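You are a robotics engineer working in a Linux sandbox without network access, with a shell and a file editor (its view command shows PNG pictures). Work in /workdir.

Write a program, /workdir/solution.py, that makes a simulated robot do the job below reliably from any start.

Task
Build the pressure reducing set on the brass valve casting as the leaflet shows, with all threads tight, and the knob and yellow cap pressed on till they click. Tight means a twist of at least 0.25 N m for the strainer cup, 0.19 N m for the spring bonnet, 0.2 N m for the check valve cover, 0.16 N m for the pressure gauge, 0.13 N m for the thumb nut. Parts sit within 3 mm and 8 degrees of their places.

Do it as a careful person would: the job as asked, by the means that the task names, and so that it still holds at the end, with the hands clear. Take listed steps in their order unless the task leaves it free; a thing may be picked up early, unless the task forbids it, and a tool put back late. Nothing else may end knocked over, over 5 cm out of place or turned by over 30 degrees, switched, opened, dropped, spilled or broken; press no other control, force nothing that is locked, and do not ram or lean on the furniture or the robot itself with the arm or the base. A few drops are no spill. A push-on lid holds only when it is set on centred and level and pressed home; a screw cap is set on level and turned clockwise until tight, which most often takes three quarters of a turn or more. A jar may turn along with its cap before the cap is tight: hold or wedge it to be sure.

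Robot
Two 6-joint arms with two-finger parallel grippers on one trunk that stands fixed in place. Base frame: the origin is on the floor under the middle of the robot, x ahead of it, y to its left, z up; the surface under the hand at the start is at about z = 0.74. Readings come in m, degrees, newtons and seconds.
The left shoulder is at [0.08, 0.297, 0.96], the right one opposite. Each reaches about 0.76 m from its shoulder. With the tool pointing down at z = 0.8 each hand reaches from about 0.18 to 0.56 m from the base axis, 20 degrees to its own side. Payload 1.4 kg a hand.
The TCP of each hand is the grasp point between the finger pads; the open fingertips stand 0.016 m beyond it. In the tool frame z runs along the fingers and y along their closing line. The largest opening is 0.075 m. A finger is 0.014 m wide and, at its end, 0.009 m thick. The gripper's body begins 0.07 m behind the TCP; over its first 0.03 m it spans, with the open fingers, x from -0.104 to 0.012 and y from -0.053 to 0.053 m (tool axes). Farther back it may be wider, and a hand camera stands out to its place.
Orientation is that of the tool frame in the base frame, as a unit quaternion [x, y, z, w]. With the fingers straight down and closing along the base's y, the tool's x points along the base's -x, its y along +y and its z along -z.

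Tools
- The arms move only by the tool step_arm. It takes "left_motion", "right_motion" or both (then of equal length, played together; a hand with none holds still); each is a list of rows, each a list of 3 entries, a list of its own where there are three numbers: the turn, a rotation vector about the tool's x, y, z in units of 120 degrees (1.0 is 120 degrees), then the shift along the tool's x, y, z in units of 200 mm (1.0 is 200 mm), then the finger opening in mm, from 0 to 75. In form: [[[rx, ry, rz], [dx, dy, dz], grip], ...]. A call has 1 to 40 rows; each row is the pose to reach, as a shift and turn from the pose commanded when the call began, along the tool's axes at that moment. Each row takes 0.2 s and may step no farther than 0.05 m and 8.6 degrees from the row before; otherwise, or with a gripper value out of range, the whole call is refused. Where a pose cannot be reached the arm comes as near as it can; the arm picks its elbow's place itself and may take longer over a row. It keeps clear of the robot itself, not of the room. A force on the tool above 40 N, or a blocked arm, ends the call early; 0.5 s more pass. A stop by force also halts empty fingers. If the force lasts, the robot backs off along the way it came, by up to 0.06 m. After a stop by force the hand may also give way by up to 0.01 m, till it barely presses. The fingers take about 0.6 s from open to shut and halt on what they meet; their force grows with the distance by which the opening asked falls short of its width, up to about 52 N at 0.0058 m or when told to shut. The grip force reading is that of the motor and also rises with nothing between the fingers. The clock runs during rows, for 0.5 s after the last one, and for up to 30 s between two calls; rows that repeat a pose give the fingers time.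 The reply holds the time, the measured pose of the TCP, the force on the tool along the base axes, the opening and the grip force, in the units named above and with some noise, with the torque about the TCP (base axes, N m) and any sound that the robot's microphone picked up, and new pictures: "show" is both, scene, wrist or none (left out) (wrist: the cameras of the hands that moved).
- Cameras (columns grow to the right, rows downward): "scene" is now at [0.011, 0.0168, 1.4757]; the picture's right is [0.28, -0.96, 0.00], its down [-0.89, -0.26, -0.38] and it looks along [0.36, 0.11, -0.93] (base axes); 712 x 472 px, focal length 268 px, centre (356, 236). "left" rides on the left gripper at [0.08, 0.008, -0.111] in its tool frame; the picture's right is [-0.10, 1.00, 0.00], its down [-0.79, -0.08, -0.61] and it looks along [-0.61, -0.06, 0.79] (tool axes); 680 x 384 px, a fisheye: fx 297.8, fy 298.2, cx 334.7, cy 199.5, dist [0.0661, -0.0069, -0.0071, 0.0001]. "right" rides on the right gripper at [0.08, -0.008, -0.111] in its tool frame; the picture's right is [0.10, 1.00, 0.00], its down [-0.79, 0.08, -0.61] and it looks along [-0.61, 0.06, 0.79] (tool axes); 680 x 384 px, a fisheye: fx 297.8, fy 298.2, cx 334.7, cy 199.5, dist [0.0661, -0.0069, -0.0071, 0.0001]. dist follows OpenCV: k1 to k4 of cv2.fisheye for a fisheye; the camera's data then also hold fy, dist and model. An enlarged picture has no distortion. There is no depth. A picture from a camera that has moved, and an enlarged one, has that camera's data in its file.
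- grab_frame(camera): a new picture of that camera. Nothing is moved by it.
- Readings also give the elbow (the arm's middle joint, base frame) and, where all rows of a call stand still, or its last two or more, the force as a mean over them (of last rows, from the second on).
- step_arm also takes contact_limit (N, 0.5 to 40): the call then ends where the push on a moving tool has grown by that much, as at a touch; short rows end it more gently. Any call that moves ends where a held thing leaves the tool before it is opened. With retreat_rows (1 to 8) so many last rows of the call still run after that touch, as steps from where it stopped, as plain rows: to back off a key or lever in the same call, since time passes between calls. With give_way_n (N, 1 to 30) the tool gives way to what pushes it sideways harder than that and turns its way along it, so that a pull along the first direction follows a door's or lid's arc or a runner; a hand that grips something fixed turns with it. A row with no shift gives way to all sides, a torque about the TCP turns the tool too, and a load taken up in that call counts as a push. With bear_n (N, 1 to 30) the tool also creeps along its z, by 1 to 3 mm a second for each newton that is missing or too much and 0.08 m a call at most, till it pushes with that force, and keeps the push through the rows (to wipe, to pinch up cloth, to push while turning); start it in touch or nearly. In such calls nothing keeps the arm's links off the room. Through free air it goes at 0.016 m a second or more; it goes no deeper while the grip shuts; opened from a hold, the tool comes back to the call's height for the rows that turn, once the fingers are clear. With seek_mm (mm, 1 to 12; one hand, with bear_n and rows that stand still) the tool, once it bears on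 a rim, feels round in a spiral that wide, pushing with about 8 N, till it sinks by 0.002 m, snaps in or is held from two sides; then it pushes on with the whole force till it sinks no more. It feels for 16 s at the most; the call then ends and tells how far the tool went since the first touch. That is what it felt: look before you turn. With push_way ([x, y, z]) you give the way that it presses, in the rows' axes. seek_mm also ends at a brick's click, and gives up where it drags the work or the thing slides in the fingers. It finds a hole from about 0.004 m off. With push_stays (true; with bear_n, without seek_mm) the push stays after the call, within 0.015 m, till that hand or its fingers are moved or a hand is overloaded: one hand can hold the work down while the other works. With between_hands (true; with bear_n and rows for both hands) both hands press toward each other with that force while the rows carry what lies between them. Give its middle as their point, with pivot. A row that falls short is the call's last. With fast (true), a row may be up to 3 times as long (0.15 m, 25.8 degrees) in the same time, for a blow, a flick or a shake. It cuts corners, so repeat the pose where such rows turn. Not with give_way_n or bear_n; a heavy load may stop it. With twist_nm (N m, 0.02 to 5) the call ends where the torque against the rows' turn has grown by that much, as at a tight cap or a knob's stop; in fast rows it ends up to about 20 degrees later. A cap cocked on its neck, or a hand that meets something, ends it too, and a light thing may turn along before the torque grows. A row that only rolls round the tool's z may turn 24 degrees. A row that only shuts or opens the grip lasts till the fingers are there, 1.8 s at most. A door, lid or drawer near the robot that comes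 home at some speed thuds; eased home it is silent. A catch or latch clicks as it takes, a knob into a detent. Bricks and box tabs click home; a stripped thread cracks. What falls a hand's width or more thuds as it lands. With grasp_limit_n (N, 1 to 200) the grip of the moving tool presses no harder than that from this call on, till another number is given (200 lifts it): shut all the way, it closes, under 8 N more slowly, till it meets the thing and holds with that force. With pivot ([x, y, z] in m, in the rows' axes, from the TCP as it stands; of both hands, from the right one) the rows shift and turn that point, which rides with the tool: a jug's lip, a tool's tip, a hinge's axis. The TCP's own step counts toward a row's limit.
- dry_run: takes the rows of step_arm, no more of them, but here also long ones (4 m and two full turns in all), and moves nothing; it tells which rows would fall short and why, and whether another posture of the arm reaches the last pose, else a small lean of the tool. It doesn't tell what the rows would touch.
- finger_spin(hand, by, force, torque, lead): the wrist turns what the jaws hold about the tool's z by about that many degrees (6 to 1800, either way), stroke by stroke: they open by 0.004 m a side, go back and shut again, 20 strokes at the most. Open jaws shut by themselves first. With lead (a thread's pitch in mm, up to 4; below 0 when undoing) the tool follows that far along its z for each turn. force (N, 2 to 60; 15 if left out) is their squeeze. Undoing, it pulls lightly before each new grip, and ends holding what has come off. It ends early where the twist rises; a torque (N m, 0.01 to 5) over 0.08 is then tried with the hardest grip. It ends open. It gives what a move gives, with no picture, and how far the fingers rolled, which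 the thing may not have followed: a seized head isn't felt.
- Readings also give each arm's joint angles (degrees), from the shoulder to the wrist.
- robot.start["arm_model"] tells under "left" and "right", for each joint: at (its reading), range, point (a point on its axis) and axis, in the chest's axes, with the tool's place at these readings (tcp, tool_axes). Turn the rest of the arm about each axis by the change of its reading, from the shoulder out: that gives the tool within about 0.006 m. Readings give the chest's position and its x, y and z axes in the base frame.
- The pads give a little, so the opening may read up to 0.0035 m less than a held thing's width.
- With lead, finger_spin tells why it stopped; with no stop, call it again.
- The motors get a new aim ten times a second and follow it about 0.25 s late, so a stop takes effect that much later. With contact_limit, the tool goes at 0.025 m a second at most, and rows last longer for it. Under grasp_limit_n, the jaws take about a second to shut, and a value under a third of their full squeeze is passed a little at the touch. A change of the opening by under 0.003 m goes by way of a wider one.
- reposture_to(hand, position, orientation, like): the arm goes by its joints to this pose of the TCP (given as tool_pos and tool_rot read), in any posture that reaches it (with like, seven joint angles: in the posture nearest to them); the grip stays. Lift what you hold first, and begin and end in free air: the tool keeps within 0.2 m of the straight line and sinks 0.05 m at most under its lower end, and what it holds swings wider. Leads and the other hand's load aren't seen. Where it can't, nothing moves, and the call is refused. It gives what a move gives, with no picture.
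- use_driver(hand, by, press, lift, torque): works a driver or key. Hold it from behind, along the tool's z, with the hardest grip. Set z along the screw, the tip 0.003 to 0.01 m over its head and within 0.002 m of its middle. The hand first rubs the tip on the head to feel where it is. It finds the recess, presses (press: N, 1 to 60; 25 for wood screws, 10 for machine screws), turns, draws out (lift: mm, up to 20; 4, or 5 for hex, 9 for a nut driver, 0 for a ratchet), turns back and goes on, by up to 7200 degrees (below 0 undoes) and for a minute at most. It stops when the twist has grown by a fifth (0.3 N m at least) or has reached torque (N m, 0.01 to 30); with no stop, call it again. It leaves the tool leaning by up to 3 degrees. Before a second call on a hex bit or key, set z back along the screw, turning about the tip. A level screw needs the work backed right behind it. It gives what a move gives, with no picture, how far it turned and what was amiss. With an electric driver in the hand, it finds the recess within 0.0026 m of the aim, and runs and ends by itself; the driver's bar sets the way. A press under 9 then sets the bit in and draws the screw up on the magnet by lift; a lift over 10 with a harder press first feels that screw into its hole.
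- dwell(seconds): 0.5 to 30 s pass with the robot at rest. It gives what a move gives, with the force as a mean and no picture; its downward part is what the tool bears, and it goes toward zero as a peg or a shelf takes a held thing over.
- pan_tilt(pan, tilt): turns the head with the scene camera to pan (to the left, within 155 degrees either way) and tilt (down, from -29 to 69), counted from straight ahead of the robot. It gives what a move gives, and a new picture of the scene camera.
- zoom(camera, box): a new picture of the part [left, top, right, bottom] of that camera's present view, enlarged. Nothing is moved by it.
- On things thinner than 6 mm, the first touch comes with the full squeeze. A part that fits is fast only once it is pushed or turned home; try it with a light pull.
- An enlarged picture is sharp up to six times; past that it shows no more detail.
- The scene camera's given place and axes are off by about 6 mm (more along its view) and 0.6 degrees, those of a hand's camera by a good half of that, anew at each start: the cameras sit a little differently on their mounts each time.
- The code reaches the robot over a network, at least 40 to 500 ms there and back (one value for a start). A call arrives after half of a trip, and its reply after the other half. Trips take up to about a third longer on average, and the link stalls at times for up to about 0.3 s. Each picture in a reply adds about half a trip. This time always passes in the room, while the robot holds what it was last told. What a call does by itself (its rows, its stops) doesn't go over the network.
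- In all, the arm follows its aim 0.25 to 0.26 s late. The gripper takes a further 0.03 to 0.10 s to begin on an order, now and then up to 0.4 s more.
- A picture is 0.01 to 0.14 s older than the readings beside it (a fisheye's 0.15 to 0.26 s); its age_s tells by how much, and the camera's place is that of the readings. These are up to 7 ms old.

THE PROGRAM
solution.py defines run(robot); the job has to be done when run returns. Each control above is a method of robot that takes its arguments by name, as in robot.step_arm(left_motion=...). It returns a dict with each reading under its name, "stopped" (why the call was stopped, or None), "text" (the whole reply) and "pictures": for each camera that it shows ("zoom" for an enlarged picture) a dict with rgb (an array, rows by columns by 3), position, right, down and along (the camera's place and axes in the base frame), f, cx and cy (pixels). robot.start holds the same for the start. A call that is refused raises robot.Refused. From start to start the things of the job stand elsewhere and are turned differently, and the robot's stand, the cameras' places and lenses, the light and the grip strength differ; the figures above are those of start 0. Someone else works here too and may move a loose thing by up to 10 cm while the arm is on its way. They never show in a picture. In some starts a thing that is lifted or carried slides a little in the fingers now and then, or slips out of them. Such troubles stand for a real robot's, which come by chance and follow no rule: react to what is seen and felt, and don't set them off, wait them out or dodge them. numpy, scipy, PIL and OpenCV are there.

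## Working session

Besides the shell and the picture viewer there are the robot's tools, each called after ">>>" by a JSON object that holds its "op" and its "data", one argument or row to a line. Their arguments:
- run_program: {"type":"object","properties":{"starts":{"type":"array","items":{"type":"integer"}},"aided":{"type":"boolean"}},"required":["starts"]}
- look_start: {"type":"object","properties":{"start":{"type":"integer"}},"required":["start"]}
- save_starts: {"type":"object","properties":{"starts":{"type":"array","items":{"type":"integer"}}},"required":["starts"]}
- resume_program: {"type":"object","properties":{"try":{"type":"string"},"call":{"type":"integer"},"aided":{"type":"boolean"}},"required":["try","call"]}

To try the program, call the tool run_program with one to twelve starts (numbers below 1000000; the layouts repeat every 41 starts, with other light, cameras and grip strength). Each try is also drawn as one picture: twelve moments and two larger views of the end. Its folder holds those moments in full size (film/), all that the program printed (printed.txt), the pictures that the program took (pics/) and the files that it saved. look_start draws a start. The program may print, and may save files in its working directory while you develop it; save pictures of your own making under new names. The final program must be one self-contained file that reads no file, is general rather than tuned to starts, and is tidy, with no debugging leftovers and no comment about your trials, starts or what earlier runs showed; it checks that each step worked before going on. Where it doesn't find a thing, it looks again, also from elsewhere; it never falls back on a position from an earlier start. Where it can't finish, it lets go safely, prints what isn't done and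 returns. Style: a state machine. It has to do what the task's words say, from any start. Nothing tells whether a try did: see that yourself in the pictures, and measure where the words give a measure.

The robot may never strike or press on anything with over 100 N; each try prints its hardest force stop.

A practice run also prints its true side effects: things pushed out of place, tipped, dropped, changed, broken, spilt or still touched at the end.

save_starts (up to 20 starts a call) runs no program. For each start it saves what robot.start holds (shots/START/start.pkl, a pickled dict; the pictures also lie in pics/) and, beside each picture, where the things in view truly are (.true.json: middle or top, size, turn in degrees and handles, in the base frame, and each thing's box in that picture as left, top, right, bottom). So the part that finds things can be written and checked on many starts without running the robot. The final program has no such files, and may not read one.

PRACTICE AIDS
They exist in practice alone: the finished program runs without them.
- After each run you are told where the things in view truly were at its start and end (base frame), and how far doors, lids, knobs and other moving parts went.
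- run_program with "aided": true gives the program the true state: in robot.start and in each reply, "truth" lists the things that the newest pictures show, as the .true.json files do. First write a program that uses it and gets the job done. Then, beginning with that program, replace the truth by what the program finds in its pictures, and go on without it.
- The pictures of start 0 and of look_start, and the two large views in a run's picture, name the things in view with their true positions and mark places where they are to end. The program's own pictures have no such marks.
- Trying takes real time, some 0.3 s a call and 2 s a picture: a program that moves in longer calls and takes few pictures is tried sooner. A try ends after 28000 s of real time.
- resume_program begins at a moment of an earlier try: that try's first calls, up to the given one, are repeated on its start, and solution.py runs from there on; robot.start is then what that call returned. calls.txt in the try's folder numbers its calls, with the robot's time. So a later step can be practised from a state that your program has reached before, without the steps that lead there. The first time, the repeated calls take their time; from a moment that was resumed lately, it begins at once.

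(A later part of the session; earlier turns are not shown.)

```bash
cd /workdir && cat src/g_plan.py src/h_rig.py src/j_scene.py
```

```text
# ---------------------------------------------------------------- room for the gripper

FINGER_BULK = np.array([(-62, -94, 30), (-50, -94, 30), (-36, -58, 23), (-5, -26, 9), (16.5, -5.4, 5)])


def box_outline(low, high, spacing):
    return Block(low, high, BLACK).skin(spacing * MM)[0]


HAND_BULK = np.concatenate([box_outline((-107, -56, -102), (15, 56, -60), 7),
                            box_outline((-80, -36, -180), (-8, 36, -102), 9),
                            box_outline((15, -34, -145), (108, 34, -86), 8)])


@lru_cache(maxsize=64)
def gripper_cloud(shut, opened):
    """Points in the tool frame that cover the gripper while it shuts; the openings are in mm."""
    points = []
    for z in np.r_[16.5:-8:-2.5, -10:-62:-6]:
        back, thick = (np.interp(z, FINGER_BULK[:, 0], FINGER_BULK[:, k]) for k in (1, 2))
        spacing, inner, outer = 3 if z > -8 else 7, shut / 2, opened / 2 + thick
        xs, ys = (np.linspace(a, b, int((b - a) / spacing) + 2) for a, b in ((back, 5.6), (inner, outer)))
        points += [(x, side * y, z) for x in xs for y in ys for side in (-1, 1)
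                   if z > 16 or x in (back, 5.6) or y in (inner, outer)]
    return np.r_[np.array(points) * MM, HAND_BULK]


def placed(cloud, p, R):
    """A cloud of points at each of several poses."""
    return p[..., None, :] + cloud @ np.swapaxes(R, -1, -2)


def cells_of(points):
    cells = np.rint((points[..., :2] - MAP_ORIGIN) / MM).astype(np.int32)
    return np.clip(cells[..., 0], 0, MAP_SHAPE[0] - 1), np.clip(cells[..., 1], 0, MAP_SHAPE[1] - 1)


class Terrain:
    """The heights of everything on the bench; the gripper always comes from above."""

    MARGINS = np.array([1.5, 3, 6, 10]) * MM

    def __init__(self, floor, solids):
        self.floor, self.things, self.levels = floor, np.zeros(MAP_SHAPE, np.float32), {}
        for solid in solids:
            points = solid.skin(1.5 * MM)[0]
            np.maximum.at(self.things, cells_of(points), points[:, 2].astype(np.float32))

    def overlap(self, points, margin):
        """How far each cloud of points would have to rise to keep a margin from things."""
        if margin not in self.levels:
            reach = int(margin / MM + 0.6)
            level = np.maximum(self.floor, self.things + np.float32(0.7 * margin))
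            level = cv2.dilate(level, np.ones((2 * round(0.42 * reach) + 1,) * 2, np.uint8))
            self.levels[margin] = cv2.dilate(level, cv2.getStructuringElement(cv2.MORPH_CROSS, (3, 3)),
                                             iterations=reach - round(0.42 * reach))
        return np.max(self.levels[margin][cells_of(points)] - points[..., 2], -1)

    def crowding(self, points):
        """The cost of a cloud's nearness to things; endless where it would touch them."""
        cost = np.inf
        for margin, lower in zip(self.MARGINS, (6, 2.5, 0.6, 0)):
            if self.overlap(points, margin) > 0.6 * MM:
                break
            cost = lower
        return cost


def best_first(nodes, limit=40.0):
    """Yields options by rising cost from (cost, node) pairs.

    A node that can be called is only worked out when its turn comes; it gives more such pairs,
    whose costs add to its own.
    """
    heap, count, spent = [], itertools.count(), 0.0
    while True:
        for cost, node in nodes:
            if spent + cost < limit:
                heapq.heappush(heap, (spent + cost, next(count), node))
        if not heap:
            return
        spent, _, node = heapq.heappop(heap)
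        nodes = node() if callable(node) else ()
        if not callable(node):
            node.cost = spent
            yield node


LEAN_LIMITS = (-48 * DEG, 36 * DEG)


def tool_turn(yaw, lean=0.0):
    """The tool pointing down; a lean below zero lowers its camera side."""
    return rot_z(yaw) @ rot([0, lean, 0]) @ DOWN


def pad_contact(kind, lean, point, depth):
    """The width at which the pads meet a part, and the length along which they touch it.

    The point of the part lies between the pads at this depth from the fingertips.
    """
    local = (kind.points - point) @ tool_turn(0, lean) + UP * (FINGERTIP - depth)
    back = np.interp(local[:, 2] / MM, FINGER_BULK[:, 0], FINGER_BULK[:, 1]) * MM
    between = kind.points[(local[:, 2] < FINGERTIP) & (local[:, 0] < 5.4 * MM) & (local[:, 0] > back)]
    if not len(between):
        return 0.0, 0.0
    half = np.abs(between[:, 1]).max()
    touched = between[np.abs(between[:, 1]) > half - 0.3 * MM]
    if kind.round:
        touched = touched[np.abs(touched[:, 0]) < 2 * MM]
    return 2 * half, np.ptp(touched[:, 2]) if len(touched) else 0.0


@lru_cache(maxsize=None)
def pinches(kind, lean, final):
    """Ways to hold a part with the tool leaning against its axis: (cost, point, depth, width)."""
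    if not kind.round:
        options = [(np.array([x, 0, 5]) * MM, 4 * MM, cost) for x, cost in ((0, 0 if final else 1), (30, 2 if final else 0))]
    elif final:
        options = [(UP * (kind.tip + 2 * MM), 2 * MM, 0)]
    else:
        options = [(UP * h, depth, abs(h - kind.height / 2) / (20 * MM))
                   for h in np.arange(2 * MM, kind.height, 2 * MM) for depth in np.array([2, 5, 9]) * MM]
    found = []
    for point, depth, cost in options:
        width, length = pad_contact(kind, lean, point, depth)
        if final or length > 1.5 * MM:
            found.append((cost + 3 * np.exp(-length / (5 * MM)) * (not final) + 0.5 * (depth < 3 * MM),
                          point, depth, width))
    kept = []
    for option in sorted(found, key=lambda option: option[0]):
        if all(norm(option[1] - other[1]) > 5 * MM or option[2] != other[2] for other in kept):
            kept.append(option)
    return kept[:6]


class Stance:
    """A hand's pose in taking or leaving a part, with the openings in mm."""

    def __init__(self, arm, p, R, width, opening, lean=0.0):
        self.arm, self.p, self.R, self.width, self.opening, self.lean = arm, p, R, width, opening, lean
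        self.cost = 0.0


def strain(arm, p, R):
    """The cost of poses near the end of an arm's reach, or with the wrist rolled far."""
    q = inverse(arm.hand, p, R) - arm.model.x[:6]
    room = joint_room(q)
    return np.where(room > 0.7 * DEG, 3 * np.exp(-np.abs(room) / (4 * DEG)) + 0.3 * np.abs(q[..., 5]), np.inf)


def blocked_view(terrain, arm, p, R, target):
    """Whether something stands between the hand's camera and a point."""
    eye = p + R @ arm.mount_p
    sight = target + (eye - target)[..., None, :] * np.linspace(0.1, 0.9, 24)[:, None]
    return terrain.overlap(sight, 6 * MM) > 0


class GraspSearch:
    """The ways to take one part where it lies."""

    def __init__(self, kind, part, terrain):
        self.kind, self.part, self.terrain = kind, part, terrain
        self.own = Terrain(np.float32(0), [part])

    def at_lean(self, arms, lean, final=False):
        """Grasps with the tool at this lean against the part's axis."""
        R = self.part.R @ np.array([tool_turn(turn, lean) for turn in
                                    np.arange(0, 360, 7.5 if self.kind.round else 180) * DEG])
        pitch = np.arctan2(R[:, 2, 0], -R[:, 2, 2])
        sound = (np.abs(R[:, 2, 1]) < 0.3) & (pitch > LEAN_LIMITS[0] - 3 * DEG) & (pitch < LEAN_LIMITS[1] + 3 * DEG)
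        R, tilt = R[sound], np.abs(pitch[sound]) / (30 * DEG) + 5 * np.abs(R[sound, 2, 1])
        for cost, point, depth, width in pinches(self.kind, lean, final) if sound.any() else ():
            p = self.part.at(point) - R[:, :, 2] * (FINGERTIP - depth)
            for arm in arms:
                costs = cost + tilt + strain(arm, p, R)
                costs += 2 * blocked_view(self.terrain, arm, p + UP * 0.04, R, self.part.middle + UP * 5 * MM)
                for k in np.flatnonzero(np.isfinite(costs)):
                    yield costs[k], partial(self.openings, arm, p[k], R[k], round(width / MM), lean)

    def openings(self, arm, p, R, width, lean):
        for opening in {min(w, 74) for w in (width + 8, width + 16, round(self.kind.diameter / MM) + 14)}:
            cost = self.terrain.crowding(placed(gripper_cloud(width, opening), p, R))
            if np.isfinite(cost):
                cost += self.own.crowding(placed(gripper_cloud(opening, opening), p, R)) / 2
                yield cost + opening * 1e-3, Stance(arm, p, R, width, opening, lean)


def rest_pitch(lean, quarters):
    """The tool's pitch for putting down a part held at this lean, and how far the part must then tip.

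    The part is to rest so many quarter turns from upright.
    """
    wishes = wrap(lean + np.array([-1, 1]) * quarters * np.pi / 2)
    pitches = np.clip(wishes, *LEAN_LIMITS)
    best = np.argmin(np.abs(wishes - pitches) + 0.01 * np.abs(pitches))
    return pitches[best], abs(wishes[best] - pitches[best])


def places(arm, held, width, quarters, terrain, spots):
    """The ways to put down what a hand holds."""
    pitch = rest_pitch(np.arctan2(-held.axis[0], -held.axis[2]), quarters)[0]
    R = np.array([tool_turn(yaw, pitch) for yaw in np.arange(0, 360, 15) * DEG])
    cloud = np.r_[gripper_cloud(round(width), min(round(width) + 12, 75)), held.skin(3 * MM)[0]]

    def crowding(p, R):
        yield 2 * terrain.crowding(placed(cloud, p, R)), Stance(arm, p, R, width, min(width + 12, OPEN))

    for cost, spot in spots[arm.hand]:
        p = spot - (R @ held.middle) * [1, 1, 0] - UP * np.min(cloud @ R[0, 2])
        for k, total in enumerate(cost + strain(arm, p, R)):
            yield total, partial(crowding, p[k], R[k])


# ---------------------------------------------------------------- cameras and arms together

class Rig:
    """The robot with its cameras, calibrated against the bench."""

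    def __init__(self, robot):
        self.robot = robot
        self.arms = {hand: Arm(robot, hand) for hand in SIDE}
        self.rise, self.tilt = 0.0, np.eye(3)
        self.overview = self.board = self.mat = None

    def park(self, hand):
        self.arms[hand].play_path([inverse(hand, np.array([0.1, 0.6 * SIDE[hand], 1.0]),
                                           tool_turn(60 * DEG * SIDE[hand]))], fast=True)

    def head_zoom(self, point):
        centre = self.overview.project(point)
        half = self.overview.size / 12
        centre = np.clip(centre, half, self.overview.size - half)
        reply = self.robot.zoom(camera="scene", box=np.r_[centre - half, centre + half].tolist())
        view = View(reply["pictures"]["zoom"])
        return view.posed(view.p + UP * self.rise, self.tilt @ view.R)

    def survey(self):
        for hand in SIDE:
            self.park(hand)
        self.overview = View(self.robot.pan_tilt(pan=0, tilt=62)["pictures"]["scene"])
        tiles = [self.head_zoom(np.array([x, y, 0.76])) for x in (0.25, 0.43, 0.62)
                 for y in (0.40, 0.14, -0.12, -0.38)]
        self.board, self.rise, self.tilt = fit_board(tiles)
        tiles = [v.posed(v.p + UP * self.rise, self.tilt @ v.R) for v in tiles]
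        self.mat = MatMap(tiles)
        return tiles

    def hand_view(self, hand, searches=(5, 3)):
        """A wide picture from a hand, which also refines what is known of that hand's pose."""
        arm = self.arms[hand]
        arm.rest()
        raw = View(self.robot.grab_frame(camera=hand)["pictures"][hand])
        guess = arm.place_camera(raw)
        located = self.mat.locate(guess, searches)
        if located:
            arm.learn(guess, *located)
        return arm.place_camera(raw), bool(located)

    def hand_zoom(self, hand, point, half):
        """An enlarged picture round a point."""
        arm = self.arms[hand]
        arm.rest()
        p, R = arm.pose
        wide = arm.camera.posed(p + R @ arm.mount_p, R @ arm.mount_R)
        size = np.clip(half * wide.scale(point), 57, 190)
        centre = np.clip(wide.project(point), size, wide.size - size)
        reply = self.robot.zoom(camera=hand, box=np.r_[centre - size, centre + size].tolist())
        return arm.place_camera(View(reply["pictures"]["zoom"]))

    def find_fingers(self, hand):
        arm = self.arms[hand]
        p, R = arm.pose
        view = self.hand_zoom(hand, p + R[:, 2] * 5 * MM, 0.062)
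        mount = find_mount(view.posed(arm.mount_p, R.T @ view.R), arm.width)
        if mount is not None:
            arm.mount_p = mount
        return mount is not None

    def calibrate(self, hand):
        arm, side, found, fingers = self.arms[hand], SIDE[hand], 0, False
        for x, y, z, yaw, pitch in ((0.38, 0.40, 0.96, 0, 0), (0.36, 0.36, 0.95, 70, 0),
                                    (0.38, 0.30, 0.95, -70, 0), (0.44, 0.30, 0.96, 0, -25),
                                    (0.33, 0.08, 0.95, -40, 0)):
            R = tool_turn(yaw * side * DEG, pitch * DEG)
            arm.play_path([arm.solve(np.array([x, y * side, z]), R)], fast=True)
            fingers = fingers or self.find_fingers(hand)
            found += self.hand_view(hand, (36, 8, 3) if found < 3 else (14, 5, 3))[1]
        return found, fingers


# ---------------------------------------------------------------- where things are

class Scene:
    """What is known of the things on the bench."""

    def __init__(self, rig):
        self.rig, self.loose, self.fitted, self.casting = rig, {}, {}, None
        board = rig.board
        self.floor = board.floor(rig.mat.grid).astype(np.float32)
        self.pegs = [peg.carried(board.centre, rot_z(board.yaw)) for peg in PEGS]
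        on_board = board.outside(rig.mat.grid)
        on_mat = cv2.morphologyEx((rig.mat.weight > 0).astype(np.uint8), cv2.MORPH_CLOSE, np.ones((9, 9)))
        self.flat = (on_board < -3 * MM) | ((on_board > 3 * MM) & (on_mat > 0))

    def built(self):
        return [part.carried(self.casting.p, self.casting.R) for part in self.fitted.values()]

    def solids(self, without=None):
        pegs = self.pegs
        if without in self.loose and KINDS[without].round:
            pegs = [peg for peg in pegs if norm((peg.middle - self.loose[without].p)[:2]) > 4 * MM]
        return [self.casting, *self.built(), *pegs, *[p for name, p in self.loose.items() if name != without]]

    def terrain(self, without=None):
        return Terrain(self.floor, self.solids(without))

    def free_spots(self, terrain):
        """For each hand, the best places to put a part down: (cost, point)."""
        level, free = (cv2.distanceTransform(mask.astype(np.uint8), cv2.DIST_L2, 3)[::8, ::8].ravel() * MM
                       for mask in (self.flat, ~grow(terrain.things > 0, 3) & (self.floor < BOARD_Z + MM)))
        points = np.c_[self.rig.mat.grid[::8, ::8, :2].reshape(-1, 2), self.floor[::8, ::8].ravel()]
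        cost = (np.interp(level, [0.012, 0.025, 0.04], [30, 3, 0]) + np.interp(free, [0.025, 0.045, 0.08], [30, 3, 0])
                + np.interp(points[:, 0], [0.2, 0.3], [4, 0]))
        reach = {hand: norm((points - base_of(hand))[:, :2]) for hand in SIDE}
        cost += np.interp(reach["right"], [0.44, 0.48, 0.52], [0, 2, 12])
        spots = {}
        for hand in SIDE:
            total = cost + np.interp(reach[hand], [0.2, 0.26, 0.43, 0.48, 0.53], [30, 0, 0, 2, 30])
            spots[hand] = []
            while len(spots[hand]) < 8 and total.min() < 25:
                best = points[total.argmin()]
                spots[hand].append((total.min(), best))
                total = np.where(norm(points - best) < 0.035, np.inf, total)
        return spots

    def settled(self, kind, part, quarters):
        """Where a part that was let go will come to rest."""
        axis = (UP, unit(part.axis * [1, 1, 0]), -UP)[quarters]
        R = rot_between(part.axis, axis) @ part.R
        rested = Solid(kind.shape, part.middle - R @ part.local(part.middle), R)
        rested.p[2] += self.floor[cells_of(rested.middle)] - rested.skin(1.5 * MM)[0][:, 2].min()
        return rested

    def look_at(self, arm, kind):
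        part = self.loose[kind.name]
        _, located = self.rig.hand_view(arm.hand)
        view = self.rig.hand_zoom(arm.hand, part.middle, part.size + 12 * MM)
        others = fingers_at(*arm.pose, arm.width)
        found, share = refine(part, [view], [0.004, 0.004, 0.0002], [0, 0, 0] if kind.round else [0.02, 0.02, 0.05],
                              (5, 3, 2, 1, 0.6), others)
        self.seen = (view, found, share, located, (found.p - part.p) / MM)
        self.loose[kind.name] = found
        return found
```

```bash
cd /workdir && cat src/k_hands.py src/l_fit.py
```

```text
# ---------------------------------------------------------------- taking and putting down

HOME = {"left": np.array([0.30, 0.36, 0.97]), "right": np.array([0.30, -0.38, 0.97])}
NEAR_BODY = 0.33


class Handling:
    """Carries parts about the bench; the part in a hand is kept in that hand's tool frame."""

    def __init__(self, rig, scene):
        self.rig, self.scene = rig, scene
        self.arm = self.kind = self.held = None
        self.width = 0.0

    # ---- moving

    def carried(self):
        return self.held.carried(*self.arm.pose)

    def bulk(self, arm):
        cloud = gripper_cloud(0, int(max(arm.width, arm.grip) / 5 + 1) * 5)[::3]
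        return np.r_[cloud, self.held.skin(4 * MM)[0]] if self.held and arm is self.arm else cloud

    def travel(self, arm, p, R, grip=None):
        """Rises, crosses above everything in the way, and comes down to a pose."""
        terrain, cloud, (start_p, start_R) = self.scene.terrain(), self.bulk(arm), arm.pose
        level = min(start_p[2], p[2])
        for _ in range(5):
            first = arm.solve_near(at_height(start_p, max(start_p[2], level)), start_R)
            last = arm.solve_near(at_height(p, max(p[2], level)), R)
            crossing = np.linspace(first, last, int(np.abs(last - first).max() / (6 * DEG)) + 2)
            poses = [arm.model.pose(q, arm.play) for q in crossing]
            need = terrain.overlap(placed(cloud, *map(np.array, zip(*poses))), 16 * MM)
            if need.max() < 0:
                break
            level = max(pose[0][2] + lift for pose, lift in zip(poses, need) if lift >= 0) + 4 * MM
        path = [arm.solve_near(at_height(start_p, z), start_R) for z in np.arange(start_p[2], level, 0.025)[1:]]
        path += [first, last] if level > start_p[2] else [last]
        self.follow(arm, path, fast=True, grip=grip)
        if level > p[2]:
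            heights = np.linspace(level, p[2], int((level - p[2]) / 0.03) + 2)[1:]
            self.follow(arm, [arm.solve_near(at_height(p, z), R) for z in heights])

    def follow(self, arm, path, **options):
        """Follows a path through free air."""
        reply = arm.play_path(path, **options)
        if "left the tool" in (reply["stopped"] or "") and not (self.held and arm is self.arm):
            done = np.argmin(norm(np.array(path) - arm.q))
            reply = arm.play_path(path[done:], **options)
        if reply["stopped"]:
            raise Trouble(f"the {arm.hand} arm was stopped: {reply['stopped']}")
        if np.abs(arm.q - path[-1]).max() > 4 * DEG:
            raise Trouble(f"the {arm.hand} arm fell short")

    def shift(self, arm, p, R, step=0.02):
        self.follow(arm, arm.line(p, R, step))

    def retire(self, hand):
        arm = self.rig.arms[hand]
        if norm(arm.pose[0][:2] - HOME[hand][:2]) > 0.06 and arm.pose[0][1] * SIDE[hand] < HOME[hand][1] * SIDE[hand]:
            self.travel(arm, HOME[hand], tool_turn(0))

    def make_way(self, hand, point):
        """Sends the other arm home if it is near where this hand is going."""
        other = "left" if hand == "right" else "right"
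        there = self.rig.arms[other].pose[0]
        if norm((there - point)[:2]) < 0.36 or there[1] * SIDE[other] < 0.15:
            self.retire(other)

    def reachable(self, stances):
        """Those of the stances that the arm reaches, clear of the robot's own body."""
        refused = []
        for stance in stances:
            arm, p, R = stance.arm, stance.p, stance.R
            if any(other.arm is arm and norm(p - other.p) < 0.03 and norm(rotvec(R @ other.R.T)) < 14 * DEG
                   for other in refused):
                continue
            try:
                postures = [arm.solve_near(p + UP * 0.07, R), arm.solve(p + UP * 0.01, R), arm.solve(p, R)]
            except Trouble:
                continue
            if p[0] < NEAR_BODY:
                self.make_way(arm.hand, p)
            if p[0] >= NEAR_BODY or arm.clears_body(postures):
                yield stance
            else:
                refused.append(stance)

    # ---- planning

    def final_grasp(self, kind):
        """A grasp by which the right hand can fit the part, if there is one as it stands."""
        part = self.scene.loose[kind.name]
        if part.axis[2] < np.cos(6 * DEG):
            return None
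        search = GraspSearch(kind, part, self.scene.terrain(kind.name))
        return next(self.reachable(best_first(search.at_lean([self.rig.arms["right"]], 0.0, True), 7)), None)

    def plan_transfer(self, kind):
        """A grasp that leaves the part better to take: more upright, freer or nearer.

        Gives the grasp and how many quarter turns from upright the part is then to rest.
        """
        part, terrain = self.scene.loose[kind.name], self.scene.terrain(kind.name)
        search, spots = GraspSearch(kind, part, terrain), self.scene.free_spots(terrain)
        steady = (5 if kind.name == "pressure gauge" else 10) * DEG
        for quarters in range(round(angle_between(part.axis, UP) / (np.pi / 2)) + 1):
            nodes, hopeless = [], set()
            for lean in np.arange(-180, 180, 6) * DEG:
                pitch, rest = rest_pitch(lean, quarters)
                if rest <= steady:
                    nodes.append((rest / (4 * DEG) + abs(pitch) / (12 * DEG),
                                  partial(search.at_lean, self.rig.arms.values(), lean)))
            for grasp in self.reachable(g for g in best_first(nodes, 22) if (g.arm, g.lean) not in hopeless):
                held = part.relative(grasp.p, grasp.R)
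                if next(best_first(places(grasp.arm, held, grasp.width, quarters, terrain, spots)), None):
                    return grasp, quarters
                hopeless.add((grasp.arm, grasp.lean))
        raise Trouble(f"no way was found to take the {kind.name}")

    # ---- doing

    def pick(self, kind, grasp, force):
        arm, part, p, R = grasp.arm, self.scene.loose[kind.name], grasp.p, grasp.R
        self.make_way(arm.hand, p)
        above = max(part.skin(3 * MM)[0][:, 2].max() + FINGERTIP - p[2], 0)
        self.travel(arm, p + UP * (above + 22 * MM), R, grip=grasp.opening)
        found = self.scene.look_at(arm, kind)
        if kind.round:
            found = Solid(found.shape, found.p, rot_between(part.axis, found.axis) @ part.R)
        p, R = found.at(part.local(p)), found.R @ part.R.T @ R
        arm.creep(arm.solve_near(p + UP * (above + 6 * MM), R))
        if above > 8 * MM:
            self.shift(arm, p + UP * 6 * MM, R, 0.012)
        arm.approach(p + UP * 2.5 * MM, R, 1.0 * MM)
        arm.creep(arm.solve(p, R))
        self.miss = (arm.pose[0] - p) @ R / MM
        arm.stay(grip=0, grasp_limit_n=force)
        self.arm, self.kind, self.width = arm, kind, grasp.width
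        self.held = found.relative(*arm.pose)
        self.held.p[1] -= self.held.at(found.local(p))[1]
        del self.scene.loose[kind.name]
        self.follow(arm, [arm.solve_near(p + UP * z, R) for z in (0.008, 0.018, 0.03)])

    def look_at_held(self):
        arm, (p, R) = self.arm, self.arm.pose
        part = self.carried()
        view = self.rig.hand_zoom(arm.hand, part.middle, part.size + 8 * MM)
        part, share = refine(part, [view], np.array([2, 0.3, 1.5]) * MM, [0.01, 0.06, 0.01],
                             (3, 2, 1, 0.6, 0.4), fingers_at(p, R, arm.width), R)
        self.held = part.relative(p, R)
        return view, share

    def put_down(self, quarters):
        arm, kind, terrain = self.arm, self.kind, self.scene.terrain()
        options = places(arm, self.held, self.width, quarters, terrain, self.scene.free_spots(terrain))
        place = next(self.reachable(best_first(options)), None)
        if not place:
            raise Trouble(f"no place was found for the {kind.name}")
        self.make_way(arm.hand, place.p)
        self.travel(arm, place.p + UP * 0.025, place.R)
        self.rig.hand_view(arm.hand)
        self.shift(arm, place.p + UP * 5 * MM, place.R)
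        arm.move(place.p - UP * 5 * MM, place.R, step=0.004, contact_limit=5)
        part = self.carried()
        arm.stay(grip=min(self.width + 12, OPEN))
        self.held = None
        self.scene.loose[kind.name] = self.scene.settled(kind, part, quarters)
        p, R = arm.pose
        rise = max(part.skin(3 * MM)[0][:, 2].max() + FINGERTIP - p[2], 0) + 0.02
        self.follow(arm, [arm.solve_near(p + UP * z, R) for z in np.linspace(0, rise, 5)[1:]])


# ---------------------------------------------------------------- fitting parts to the casting

PITCH = 1.5 * MM
YAW_STEP = 5 * DEG


class Site:
    """A part's place on the casting, and the room that a hand has there."""

    def __init__(self, scene, kind):
        self.scene, self.kind = scene, kind
        casting, built = scene.casting, dict(zip(scene.fitted, scene.built()))
        stack = [name for name in built if KINDS[name].port == kind.port]
        self.top = max([kind.mouth] + [KINDS[name].seat + KINDS[name].height for name in stack])
        pieces = [piece.carried(casting.p, casting.R) for piece in CASTING.pieces
                  if abs(piece.middle[0] - kind.port) > 4 * MM or piece.size > 0.1]
        self.around = Terrain(scene.floor, [*pieces, *[built[name] for name in built if name not in stack],
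                                            *[part for name, part in scene.loose.items() if name != kind.name]])

    def at(self, z):
        return self.scene.casting.at([self.kind.port, 0, z])

    def turn_for(self, held, yaw):
        """The tool's turn that stands the held part upright, and a lever along the casting."""
        R = tool_turn(yaw)
        R = rot_between(R @ held.axis, UP) @ R
        if self.kind.round:
            return R
        return rot_z(azimuth(-self.scene.casting.R[:, 0]) - azimuth(R @ held.R[:, 0])) @ R

    def plan(self, arm, held, width):
        """Gives the cost and yaw of the best stance, and how far the tool can turn from there."""
        kind = self.kind
        yaws = np.arange(-np.pi, np.pi, YAW_STEP) if kind.round else np.zeros(1)
        R = np.array([self.turn_for(held, yaw) for yaw in yaws])
        p = self.at(kind.seat if kind.fix else kind.start) - R @ held.p
        cloud = gripper_cloud(round(width), round(width) + 8)
        room = strain(arm, p, R)
        for k in np.flatnonzero(np.isfinite(room)):
            room[k] += self.around.crowding(placed(cloud, p[k], R[k]))
        cost = room + np.minimum(strain(arm, p + UP * (self.top - kind.start + 0.01), R), 8)
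        cost += 3 * blocked_view(self.around, arm, p + UP * 0.03, R, self.at(kind.mouth + 4 * MM))
        free = room < max(4.5, room.min() + 2)
        back, on = (np.array([np.argmin(np.r_[np.roll(free, -k)[::way][1:46] if way > 0 else
                                              np.roll(free, -k)[:-46:-1], False]) for k in range(len(yaws))])
                    for way in (1, -1))
        if kind.fix == "screw":
            cost += 40 / (back + on + 1) + 3 * np.exp(-on / 12)
        best = cost.argmin()
        return cost[best], yaws[best], -on[best] * YAW_STEP, back[best] * YAW_STEP


class Fitting:
    """Sets the part that the right hand holds in its place and makes it fast."""

    def __init__(self, hands):
        self.hands, self.rig, self.scene = hands, hands.rig, hands.scene
        self.arm, self.kind = hands.arm, hands.kind
        self.site = Site(self.scene, self.kind)
        cost, self.yaw, self.on, self.back = self.site.plan(self.arm, hands.held, hands.width)
        if not np.isfinite(cost):
            raise Trouble(f"there is no room to fit the {self.kind.name}")
        self.R = self.site.turn_for(hands.held, self.yaw)
        self.offset = hands.held.p
        self.clicked = False

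    def pose(self, z, turn=0.0):
        """The tool's pose with the part's foot at this height."""
        R = rot_z(turn) @ self.R
        return self.site.at(z) - R @ self.offset, R

    def foot(self):
        p, R = self.arm.pose
        return (p + R @ self.offset)[2] - TABLE_Z

    def look(self):
        """Finds the hand, the part in it and the port anew."""
        hands, scene = self.hands, self.scene
        self.rig.hand_view("right")
        hands.look_at_held()
        view = self.rig.hand_zoom("right", self.site.at(self.kind.mouth), 0.07)
        others = [*fingers_at(*self.arm.pose, self.arm.width), hands.carried(), *scene.built()]
        scene.casting, share = refine(scene.casting, [view], [0.003, 0.003, 0.0002], [0, 0, 0.01],
                                      (3, 2, 1, 0.6, 0.4), others)
        self.R, self.offset = self.site.turn_for(hands.held, self.yaw), hands.held.p
        return view, share

    def bring(self):
        self.hands.make_way("right", self.site.at(0))
        self.hands.travel(self.arm, *self.pose(self.site.top + 16 * MM))

    def line_up(self, z, lead):
        """Comes down to just above a height, with the part over the port's middle."""
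        for _ in range(3):
            for above in np.arange(lead, 1.9 * MM, -2.5 * MM):
                self.arm.creep(self.arm.solve_near(*self.pose(z + above)))
            if norm((self.arm.pose[0] - self.pose(z)[0])[:2]) < 1.1 * MM:
                break

    def sink(self, z):
        """Lowers the part in stages too short to press hard; tells whether it got there."""
        while self.foot() > z + 2 * MM:
            was = self.foot()
            goal = max(z - 1 * MM, was - 9 * MM)
            self.note(self.arm.move(*self.pose(goal), step=0.003))
            trace("sink", self, self.arm.reply)
            if was - self.foot() < 0.45 * (was - goal):
                return False
        return True

    def note(self, reply):
        self.clicked |= "snap" in str(reply.get("heard"))

    def entered(self):
        return self.foot() < self.kind.start + min(0.4 * (self.kind.mouth - self.kind.start), 3 * MM)

    def enter(self):
        kind, top = self.kind, self.site.top
        self.line_up(top, 9.5 * MM)
        if top > kind.mouth + 10 * MM and self.sink(kind.mouth + 10 * MM):
            self.line_up(kind.mouth, 7 * MM)
        trace("lined up", self)
        self.sink(kind.start)
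        if not self.entered():
            self.note(self.arm.stay(3, bear_n=8, seek_mm=8))
            trace("seek", self, self.arm.reply)
        return self.entered()

    def stroke(self, first, last, z, step=8 * DEG, **options):
        turns = np.linspace(first, last, int(abs(last - first) / step) + 2)[1:]
        return self.arm.play_path([self.arm.solve(*self.pose(z, turn)) for turn in turns], **options)

    def regrip(self, turn, z):
        self.arm.stay(grip=self.hands.width + 8)
        self.stroke(turn, self.back, z, 16 * DEG, fast=True)
        self.arm.approach(*self.pose(z, self.back), 1.0 * MM)
        self.arm.stay(grip=0, grasp_limit_n=200)

    def turned(self):
        turn = azimuth((self.arm.pose[1] @ self.R.T)[:, 0])
        middle = (self.on + self.back) / 2
        return middle + wrap(turn - middle)

    def let_go(self):
        kind, arm, hands = self.kind, self.arm, self.hands
        arm.relax()
        if not kind.fix and self.foot() < kind.start - 2 * MM:
            p, R = arm.pose
            arm.creep(arm.solve(p + UP * (kind.start - self.foot()), R))
        arm.stay(2, grip=hands.width + 7)
        hands.held = None
        p, R = arm.pose
        clear = TABLE_Z + max(kind.start + kind.height, self.site.top) + FINGERTIP
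        heights = np.linspace(p[2], max(clear, p[2]) + 0.02, 7)[1:]
        hands.follow(arm, [arm.solve_near(at_height(p, z), R) for z in heights])
```

```bash
cd /workdir && cat dev/h.py dev/x_asm.py dev/x_r.py dev/dl.py dev/fake.py dev/m4.py dev/m5.py
```

```text
# ---- dev harness
import pickle, time, sys, io, os, json, traceback
np.set_printoptions(precision=2,suppress=True,linewidth=220)
class Counted:
    def __init__(self,robot,n=0): self.__dict__.update(r=robot,n=n,start=robot.start,Refused=robot.Refused,last=robot.start,t=robot.start.get('t',0),truth={},f=open('CALLS.pkl','wb'),rig=None)
    def __getattr__(self,k):
        f=getattr(self.r,k)
        def g(**kw):
            rep=f(**kw); self.n+=1; self.last=rep; self.t=rep.get('t',self.t)
            for o in rep.get('truth') or []: self.truth[o['name']]=o
            pickle.dump((self.n,k,kw,{a:b for a,b in rep.items() if a!='pictures'},{h:a.aim for h,a in self.rig.arms.items()} if self.rig else None),self.f); self.f.flush()
            return rep
        return g
class _P(pickle.Pickler):
    def persistent_id(self,o):
        if isinstance(o,(int,float,str,tuple,list,dict,np.ndarray)): return None
        if isinstance(o,Counted): return 'robot'
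        if isinstance(o,type) and globals().get(o.__name__) is o: return 'class:'+o.__name__
        if 'KINDS' in globals():
            for k,v in KINDS.items():
                if o is v: return 'kind:'+k
                if o is v.shape: return 'shape:'+k
            if o is CASTING: return 'class:CASTING'
class _U(pickle.Unpickler):
    def persistent_load(self,k): return self.robot if k=='robot' else (KINDS[k[5:]] if k.startswith('kind:') else SHAPES[k[6:]] if k.startswith('shape:') else globals()[k[6:]])
    def find_class(self,m,n):
        return globals()[n] if n in globals() and isinstance(globals()[n],type) else super().find_class(m,n)
def stash(robot,obj,tag=''):
    with open(f'st_{robot.n}.pkl','wb') as f: _P(f).dump(obj)
    print(f'[stash {robot.n} t={robot.t:.0f} {tag}]')
def unstash(robot,folder,n):
    with open(f'/workdir/runs/{folder}/st_{n}.pkl','rb') as f:
        u=_U(f); u.robot=robot; robot.n=n; return u.load()
def keep(name,v):
    cv2.imwrite(name+'.png',v.rgb[:,:,::-1])
    json.dump(dict(position=v.p.tolist(),right=v.R[:,0].tolist(),down=v.R[:,1].tolist(),along=v.R[:,2].tolist(),f=v.f[0],fy=v.f[1],cx=v.centre[0],cy=v.centre[1],**({} if v.dist is None else dict(dist=v.dist.tolist(),model='fisheye'))),open(name+'.json','w'))
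START=int(os.getcwd().split('start')[-1]) if 'start' in os.getcwd() else int(os.environ.get('START',1))
_out=open('OUT.txt','w',buffering=1); _print=print
def print(*a): _print(*a,file=_out)
LOG=[]
def log(tag,v,so,arm):
    tag=f'{len(LOG):02d}_'+tag.replace(' ','_'); keep(tag,v); LOG.append((tag,so.p,so.R,*arm.pose,arm.width)); pickle.dump(LOG,open('LOG.pkl','wb'))
def setup(robot):
    if 'fake' in os.getcwd():
        rig,T,off,tiles=unstash(robot,'012_start1',38)
        for a in rig.arms.values(): a.aim=None; a.reply=robot.start
    else:
        rig=Rig(robot); robot.rig=rig; tiles=rig.survey(); T=dict(robot.truth)
        for h in SIDE: rig.calibrate(h); Handling(rig,None); rig.arms[h].play_path([rig.arms[h].solve(HOME[h],tool_turn(0))],fast=True)
        off=at_height(rig.board.to_world([-.038,.140,0])-T['cup seal']['centre'],0)
    sc=Scene(rig); sc.off=off; print('off',off*1000)
    sc.loose={n:Solid(SHAPES[n],at_height(np.array(o['centre'])+off,o['foot_top_z'][0])) for n,o in T.items() if n in SHAPES}
    sc.loose['stop lever']=Solid(SHAPES['stop lever'],sc.loose['stop lever'].p-[0,.024,0],rot_z(90*DEG))
    sc.loose['pressure gauge']=Solid(SHAPES['pressure gauge'],np.array([.353,-.078,.74])+off); sc.loose['thumb nut']=Solid(SHAPES['thumb nut'],np.array([.561,-.086,.74])+off)
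    c=Solid(CASTING,at_height(np.array(T['valve casting']['centre'])+off,.74),rot_z(86*DEG))
    sc.casting,share=refine(c,tiles,[.003,.003,1e-4],[0,0,.02],[3,2,1,.6])
    return Handling(rig,sc)
class Moved(Exception): pass
_look_at=Scene.look_at
def look_at(self,arm,kind):
    f=_look_at(self,arm,kind)
    if self.seen[2]<0.2:
        self.rig.robot.grab_frame(camera='scene'); o=self.rig.robot.truth[kind.name]; print('MOVED',kind.name,o['centre'],o['foot_top_z'],o['tilt'])
        self.loose[kind.name]=Solid(kind.shape,at_height(np.array(o['centre'])+self.off,o['foot_top_z'][0])); raise Moved
    return f
Scene.look_at=look_at
def pick(H,kind,g,force):
    was=H.scene.loose[kind.name]; H.pick(kind,g,force)
    if H.arm.width<5: print('SLIPPED'); H.held=None; H.scene.loose[kind.name]=was; raise Moved
    v,so,share,ok,moved=H.scene.seen; log(f'pick {kind.name}',v,so,H.arm)
    print(f'pick {g.arm.hand} {kind.name} c {g.cost:.1f} mat {ok:d} sh {share:.2f} miss',H.miss,f'w {g.width:.1f} {H.width:.1f} {H.arm.width:.1f}')
def look_held(H):
    was=H.held; v,share=H.look_at_held(); log('held '+H.kind.name,v,H.carried(),H.arm)
    print(f'  held',H.held.p*1000,'axis',H.held.axis[:2]/DEG,f'sh {share:.2f}')
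def show(H):
    """side and under views of the held part from the left camera"""
    L,A=H.rig.arms['left'],H.arm; X=np.array([0.33,-0.10,0.96]); k=H.kind
    for j,(R,el) in enumerate(((tool_turn(-10*DEG),0),(rot([55*DEG,0,0])@tool_turn(-10*DEG),0))):
        try:
            H.travel(A,X-R@H.held.middle,R)
            if j==0:
                d=heading(-90*DEG); RL=tool_turn(-90*DEG,-52.5*DEG); H.travel(L,X-0.33*d-RL@L.mount_p,RL,grip=75); H.rig.hand_view('left')
            so=H.carried(); log(f'side{j} {k.name}',H.rig.hand_zoom('left',so.middle,0.01),so,A)
        except Trouble as e: print('show',e)
    H.retire('left')
def get(H,name,force=50,look=True):
    kind=KINDS[name]
    for _ in range(6):
        try:
            g=H.final_grasp(kind)
            if g: pick(H,kind,g,force); break
            g,q=H.plan_transfer(kind); pick(H,kind,g,25); H.put_down(q)
        except Moved: pass
    look_held(H)
    if look: show(H)

KEYS={'stopped','text','t','truth','pictures','chest position','chest axes','head pan, tilt'}|{h+'_'+k for h in SIDE for k in ('tool_pos','tool_rot','contact_force','torque','grip_width','grasp_force','joint angles','elbow')}
def snd(r): return [(k[-12:],v) for k,v in r.items() if k not in KEYS and v and not k.startswith(('stopped','left_mean','right joints'))] or ''
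def trace(tag,F,r=None):
    arm=F.arm; p,R=arm.pose; d=(p+R@F.offset-F.site.at(0))*1000
    print(f'  {tag}',d.round(1),'F',arm.force,f'Tz {arm.torque[2]} w {arm.width:.1f} roll {arm.q[5]/DEG:.0f}',(r['stopped'] or '')[28:60] if r else '',snd(r) if r else '')
def true_of(F,robot,pic=False):
    kind=F.kind; v=F.rig.hand_zoom('right',F.site.at(kind.seat+kind.height/2),0.045)
    if pic: log('done '+kind.name,v,F.scene.casting,F.arm)
    T={o['name']:o for o in robot.last['truth']}; t=T.get(kind.name); c=robot.truth.get('valve casting')
    if not t: return str(list(T))
    return f"TRUE {(np.array(t['centre'])-c['centre']-kind.port*heading((c['yaw']+.3)*DEG))[:2]*1000} z {(np.array(t['foot_top_z'])-.74)*1000} tilt {t['tilt']} yaw {t['yaw']} rel {(t['yaw']-c['yaw'])%360} c {c['centre'][:2]} {c['yaw']}"
def screw(F,robot,target):
    k=F.kind; turn=0; total=0; arm=F.arm
    for i in range(40):
        z=max(k.start-PITCH*total/2/np.pi,k.seat)
        if turn-F.on<25*DEG: F.regrip(turn,z); turn=F.turned()
        left=1030*DEG-total; slow=left<15*DEG; end=F.on if slow else max(F.on,turn-left)
        r=F.stroke(turn,end,z,step=2*DEG if slow else 7.5*DEG,twist_nm=0.17 if slow else .24,**(dict(bear_n=4) if total<90*DEG else {})); now=F.turned(); total+=turn-now
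        trace(f'turn {(turn-now)/DEG:.0f} tot {total/DEG:.0f}',F,r); turn=now
        if r['stopped'] or total>1600*DEG: break
    print('      ',true_of(F,robot))
    if turn-F.on<25*DEG: F.regrip(turn,z); turn=F.turned()
    r=arm.stay(6,bear_n=22); trace('press',F,r); L=[]; t0=F.turned()
    for i in range(26):
        r=arm.twist(1.5*DEG,bear_n=22); L.append(f"{(t0-F.turned())/DEG:.1f}:{arm.torque[2]:.2f}{r.get('heard','')}")
        if arm.torque[2]>target or r.get('heard'): break
        if i%8==7: L.append('\n   '+true_of(F,robot)+'\n   ')
    print('   ',*L); trace('tight',F,r); print('      ',true_of(F,robot))
def fit(H,robot,n,look=False,target=0):
    k=KINDS[n]; get(H,n,200,look); F=Fitting(H); print(f'  yaw {F.yaw/DEG:.0f} span {F.on/DEG:.0f} {F.back/DEG:.0f} top {F.site.top*1000:.0f}')
    F.bring()
    for attempt in range(3):
        old=F.site.at(0); v,share=F.look(); log('port '+n,v,H.scene.casting,F.arm); print('  port',(F.site.at(0)-old)*1000,f'{share:.2f} held',H.held.p*1000,H.held.axis[:2]/DEG)
        if F.enter(): break
        if k.fix=='screw': print('      ',true_of(F,robot))
        if k.fix=='screw' and F.foot()<k.mouth-.0025: break
        F.arm.move(*F.pose(F.site.top+.016),step=.008)
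    if k.fix=='screw': print('      ',true_of(F,robot)); screw(F,robot,target)
    if k.fix=='click':
        for f in (9,15,22,28):
            if F.clicked: break
            r=F.arm.stay(6,bear_n=f); F.note(r); trace(f'bear {f}',F,r)
    F.let_go(); H.scene.fitted[n]=Solid(k.shape,[k.port,0,k.seat],rot_z(np.pi)); print('  ',true_of(F,robot,True),f't={robot.t:.0f} n={robot.n}')
    o=robot.truth['valve casting']
    if abs(wrap(o['yaw']*DEG-azimuth(H.scene.casting.R[:,0])))>2*DEG: H.scene.casting=Solid(CASTING,at_height(np.array(o['centre'])+H.scene.off,.74),rot_z(o['yaw']*DEG))
def drag(H,robot):
    A,sc=H.rig.arms['right'],H.scene
    for shift,turn in (([0,-.03,0],0),([-.01,-.01,0],-10),([0,0,0],10)):
        c=sc.casting; R=tool_turn(azimuth(c.R[:,0])+np.pi); p=c.at([.003,0,.044])+UP*FINGERTIP*0+UP*0.0
        p=c.at([-.027,0,.012])+UP*FINGERTIP
        R=tool_turn(azimuth(c.R[:,0])+np.pi); p=c.at([.003,0,.038])+UP*FINGERTIP
        H.travel(A,p+UP*.04,R,grip=70); H.rig.hand_view('right'); H.shift(A,p,R,.01); A.stay(grip=0,grasp_limit_n=200); print('grip',A.width,A.force)
        r=A.move(p+np.array(shift),rot_z(turn*DEG)@R,step=.004); print('dragged',(A.pose[0]-p)*1000,A.force,A.torque,r['stopped'])
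        if turn==10:
            for z in (5,10,15,20): r=A.move(p+UP*z*MM,rot_z(turn*DEG)@R); print('lift',(A.pose[0]-p)*1000,A.force,A.torque,r['stopped'])
            A.move(p,rot_z(turn*DEG)@R,step=.004)
        A.stay(grip=70); p2,R2=A.pose; H.shift(A,p2+UP*.05,R2); robot.grab_frame(camera='scene'); o=robot.truth['valve casting']; print('casting',o)
        sc.casting=Solid(CASTING,at_height(np.array(o['centre'])+sc.off,.74),rot_z(o['yaw']*DEG))
def run(robot):
    robot=Counted(robot); H=setup(robot)
    jobs={0:[('strainer cup',0,1.3)],
          1:[('test point cap',0,0),('pressure gauge',0,1.3)],
          2:[('stop lever',0,0),('thumb nut',0,1.3)],
          3:[('stop lever',0,0),('thumb nut',0,.3),('pressure gauge',0,.33)],
          4:[('fibre washer',0,0),('check valve cover',0,1.3)]}[START//41]
    try:
        if START==1: drag(H,robot)
        for n,look,m in jobs: fit(H,robot,n,look,m)
    except Exception as e: print('TROUBLE',traceback.format_exc()[-900:])
"""dev loader: executes the src modules into one namespace"""
import glob, json, pickle, os, sys, time
os.environ.setdefault('OMP_NUM_THREADS','1'); os.environ.setdefault('OPENBLAS_NUM_THREADS','1')
for _f in sorted(glob.glob('/workdir/src/[a-y]_*.py')):
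    exec(compile(open(_f).read(),_f,'exec'))
np.set_printoptions(precision=2,suppress=True,linewidth=200)
def load(path):
    p=json.load(open(path[:-4]+'.json')); p['rgb']=cv2.imread(path)[:,:,::-1].copy(); return View(p)
def survey_dir(s):
    return '/workdir/runs/005_start1' if s==1 else (f'/workdir/runs/006_start{s}' if 2<=s<=9 else f'/workdir/runs/007_start{s}')
def tiles(s): return [load(f) for f in sorted(glob.glob(survey_dir(s)+'/pics/*zoom.png'))[:12]]
def truth(s): return {o['name']:o for o in json.load(open(f'/workdir/shots/{s}/pics/000_scene.true.json'))['things']}
def save(name,im): cv2.imwrite('/workdir/tmp/'+name+'.png',np.ascontiguousarray(np.clip(im,0,255).astype(np.uint8)[...,::-1] if im.ndim==3 else np.clip(im,0,255).astype(np.uint8)))
def crop(view,centre,half,size=300,pts=None,label=None):
    c=view.project(np.array(centre)); k=size/(2*half*view.scale(np.array(centre)))
    M=np.array([[k,0,size/2-k*c[0]],[0,k,size/2-k*c[1]]]); im=cv2.warpAffine(view.rgb,M,(size,size),flags=cv2.INTER_CUBIC)
    if pts is not None:
        for u in (view.project(pts)-c)*k+size/2: cv2.circle(im,(int(u[0]*16),int(u[1]*16)),10,(255,0,255),-1,cv2.LINE_AA,4)
    if label: cv2.putText(im,label,(2,12),0,0.4,(255,255,0),1)
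    return im
def sheet(ims,cols):
    ims=list(ims)+[ims[0]*0]*(-len(ims)%cols); return np.vstack([np.hstack(ims[i:i+cols]) for i in range(0,len(ims),cols)])
def best_tile(T,X): return max(T,key=lambda v:np.min(np.minimum(v.project(np.array(X)),v.size-v.project(np.array(X)))))
def plot(series,w=330,h=250,title=''):
    im=np.full((h,w,3),255,np.uint8); A=np.concatenate([np.c_[x,y] for x,y in series]); lo,hi=A.min(0),A.max(0); hi=hi+1e-9
    f=lambda x,y:np.c_[30+(np.asarray(x)-lo[0])/(hi[0]-lo[0])*(w-40),h-20-(np.asarray(y)-lo[1])/(hi[1]-lo[1])*(h-40)].astype(np.int32)
    cv2.polylines(im,[f([lo[0],hi[0]],[0,0]),f([0,0],[lo[1],hi[1]])],False,(200,200,200))
    for k,(x,y) in enumerate(series):
        c=[(200,0,0),(0,0,220),(0,150,0),(200,0,200),(0,150,150),(0,0,0)][k%6]; cv2.polylines(im,[f(x,y)],False,c,1,cv2.LINE_AA)
        for u in f(x,y): cv2.circle(im,tuple(map(int,u)),2,c,-1)
    for t,u in ((f'{hi[1]:.2f} {title}',(2,12)),(f'{lo[1]:.2f}',(2,h-22)),(f'{lo[0]:.2f}',(25,h-5)),(f'{hi[0]:.2f}',(w-45,h-5))): cv2.putText(im,t,u,0,0.4,(0,0,0),1)
    return im
"""smoke test of solution.py with a perfect, blind fake robot: fake.py FOLDER CALL"""
import sys,os,json,traceback
os.makedirs('/workdir/tmp/fake',exist_ok=True); os.chdir('/workdir/tmp/fake')
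exec(compile(open('/workdir/solution.py').read(),'/workdir/solution.py','exec'))
from scipy.spatial.transform import Rotation as RR
class Fake:
    Refused=ValueError; start={}; t=0; calls=0
    def bind(self,rig):
        self.rig=rig; self.P={h:forward(h,a.q)[:2] for h,a in rig.arms.items()}; self.w={h:a.width for h,a in rig.arms.items()}
    def rep(self,**k):
        r=dict(stopped=None,text='',truth=[],t=self.t,pictures={},**k); self.calls+=1
        for h,(p,R) in self.P.items(): r.update({h+'_tool_pos':p,h+'_tool_rot':RR.from_matrix(R).as_quat(),h+'_contact_force':[0,0,0],h+'_torque':[0,0,0],h+'_grip_width':self.w[h]*MM,h+'_grasp_force':0,h+'_joint angles':[0]*7})
        return r
    def dry_run(self,**k): return {'text':'every row is in reach'}
    def step_arm(self,**k):
        for h in SIDE:
            rows=k.get(h+'_motion')
            if rows:
                assert len(rows)<=40; json.dumps(rows); a=self.rig.arms[h]; p,R,_=forward(h,a.q if a.aim is None else a.aim); t,s,g=rows[-1]; self.t+=.5+.2*len(rows)
                self.P[h]=(p+R@np.array(s)*.2,R@rot(np.array(t)*120*DEG)); self.w[h]=g if g else 20
        json.dumps(k); return self.rep()
    def finger_spin(self,**k): return self.rep()
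    def reposture_to(self,hand,position,orientation,like): json.dumps([position,orientation,like]); self.t+=.9; self.P[hand]=(np.array(position),from_quaternion(orientation)); return self.rep()
    def dwell(self,**k): return self.rep()
    def pic(self,h,key):
        r=self.rep(); self.t+=.3
        if h=='scene': v=self.rig.overview; c,C=v.p,v.R
        else: a=self.rig.arms[h]; p,R=self.P[h]; c,C=p+R@a.mount_p,R@a.mount_R
        r['pictures'][key]=dict(rgb=np.full((384,680,3),90,np.uint8),position=c,right=C[:,0],down=C[:,1],along=C[:,2],f=500,cx=340,cy=192); return r
    def grab_frame(self,camera): return self.pic(camera,camera)
    def zoom(self,camera,box): json.dumps(box); return self.pic(camera,'zoom')
Scene.look_at=globals().get('_look_at',Scene.look_at)
F=Fake(); F.start={h+'_joint angles':[0]*7 for h in SIDE}; _u=unstash
def unstash(robot,folder,n):
    o=_u(robot,folder,n); x=o[0] if isinstance(o,tuple) else o; F.bind(x if isinstance(x,Rig) else x.rig); return o
t0=time.time(); run(F); print('calls',F.calls,'sim',F.t,'cpu',time.time()-t0)
exec(open('/workdir/dev/m1.py').read().split("if __name__")[0])
T=truth(1); ims=[]
for n,X in S['T'].items():
    if n.startswith('cast') or n=='stop lever': continue
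    v=V(n.replace(' ','_')+'0'); z0=T[n]['foot_top_z'][0] if n in T else 0.74
    k={'gauge':'pressure gauge','nut':'thumb nut'}.get(n,n)
    if n=='gauge': X=X+[-.008,0.001,0]
    if n=='nut': X=X+[.011,0.002,0]
    t=time.time(); so,share=refine(Solid(SHAPES[k],at_height(X,z0)),[v],[.005,.005,.0003],0,[4,3,2,1,.6,.4]); 
    print(k,(so.p-at_height(X,z0))*1000,round(share,2),round(time.time()-t,2))
    ims.append(crop(v,so.middle,so.size*1.0,480,so.edges(v.p,1.0*MM)[0],k))
save('fit',sheet(ims,4))
exec(open('/workdir/dev/m1.py').read().split("if __name__")[0])
def fit_profile(loop, obs, free, sig_pose, reaches=(1.5,1,.6,.4,.3), sig=0.7, others=()):
    """obs: list of (views, Solid); per-obs pose params + shared corner params. free: list of (list of (corner,dim))"""
    base=np.array([c[:2] for c in loop],float); n=len(free)
    def lathe(x):
        b=base.copy()
        for k,f in enumerate(free):
            for c,d in f: b[c,d]+=x[k]/MM
        return Lathe([tuple(q)+tuple(c[2:]) for q,c in zip(b,loop)]),b
    def model(x):
        sh,b=lathe(x); E=[]
        for i,(views,so) in enumerate(obs):
            def pose(x,i=i,so=so): y=x[n+6*i:n+6*i+6]; return so.p+y[:3],rot(y[3:])@so.R
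            now=Solid(sh,*pose(x))
            for v in views:
                P,T=now.edges(v.p,0.9*MM,others); L=now.local(P); rh=np.c_[norm(L[:,:2]),L[:,2]]/MM; ang=np.arctan2(L[:,1],L[:,0])
                a,c=b,np.roll(b,-1,0); t=np.clip(((rh[:,None]-a)*(c-a)).sum(-1)/(((c-a)**2).sum(-1)+1e-9),0,1); k=norm(rh[:,None]-a-t[...,None]*(c-a)).argmin(1); t=t[np.arange(len(k)),k][:,None]
                def place(x,v=v,k=k,t=t,ang=ang,pose=pose):
                    bb=base.copy()
                    for m,f in enumerate(free):
                        for c,d in f: bb[c,d]+=x[m]/MM
                    p,R=pose(x); return v,p+Lathe.swept((bb[k]*(1-t)+np.roll(bb,-1,0)[k]*t)*MM,ang)@R.T
                E.append((place,T,None))
        return E
    x,share,sd=fit_edges(model,np.zeros(n+6*len(obs)),np.r_[[sig*MM]*n,np.tile(sig_pose,len(obs))],np.array(reaches)*MM)
    sh,b=lathe(x); return b,[Solid(sh,so.p+x[n+6*i:n+6*i+3],rot(x[n+6*i+3:n+6*i+6])@so.R) for i,(v,so) in enumerate(obs)],share
def tied(loop,skip=()):
    """corners that share a radius or a height move together"""
    out=[]
    for d in (0,1):
        g=[]
        for k,c in enumerate(loop):
            if (d==0 and c[0]==0) or (d==1 and c[1] in skip): continue
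            if g and g[-1][-1]==(k-1,d) and loop[k-1][d]==c[d]: g[-1].append((k,d))
            else: g.append([(k,d)])
        out+=g
    return out
if __name__=='__main__':
    u=heading(86*DEG); o=at_height(S['T']['cast2']-0.01*u,0.74); views=[V(f'cast{i}{j}') for i in range(5) for j in range(2)]
    body=Solid(Lathe([(0,-150,BRASS),(17.3,-150),(17.3,150),(0,150)]),o+UP*.021,rot_z(86*DEG)@ALONG_X); body.shape.MARGIN=0.16
    ims=[];C=[]
    for n,(s,loop) in PORTS.items():
        so=Solid(Lathe(loop),o+u*s*MM); vs=[v for v in views if v.shows(v.project(so.at([0,0,.05])),110)]
        so,_=refine(so,vs,[.004,.004,.0001],0,[3,2,1,.6],[body])
        b,(so,),share=fit_profile(loop,[(vs,so)],tied(loop,(25,30)),[.002,.002,1e-6,1e-6,1e-6,1e-6],others=[body])
        C.append(so.p); print(n,len(vs),round(share,2),(so.p-o)@rot_z(86*DEG)*1000,[tuple(np.round(q,1).tolist()) for q in b])
        ims+=[crop(v,so.at([0,0,.05]),.032,440,so.edges(v.p,1.0*MM,[body])[0],n) for v in vs[:2]]
    save('fit',sheet(ims,4))
```

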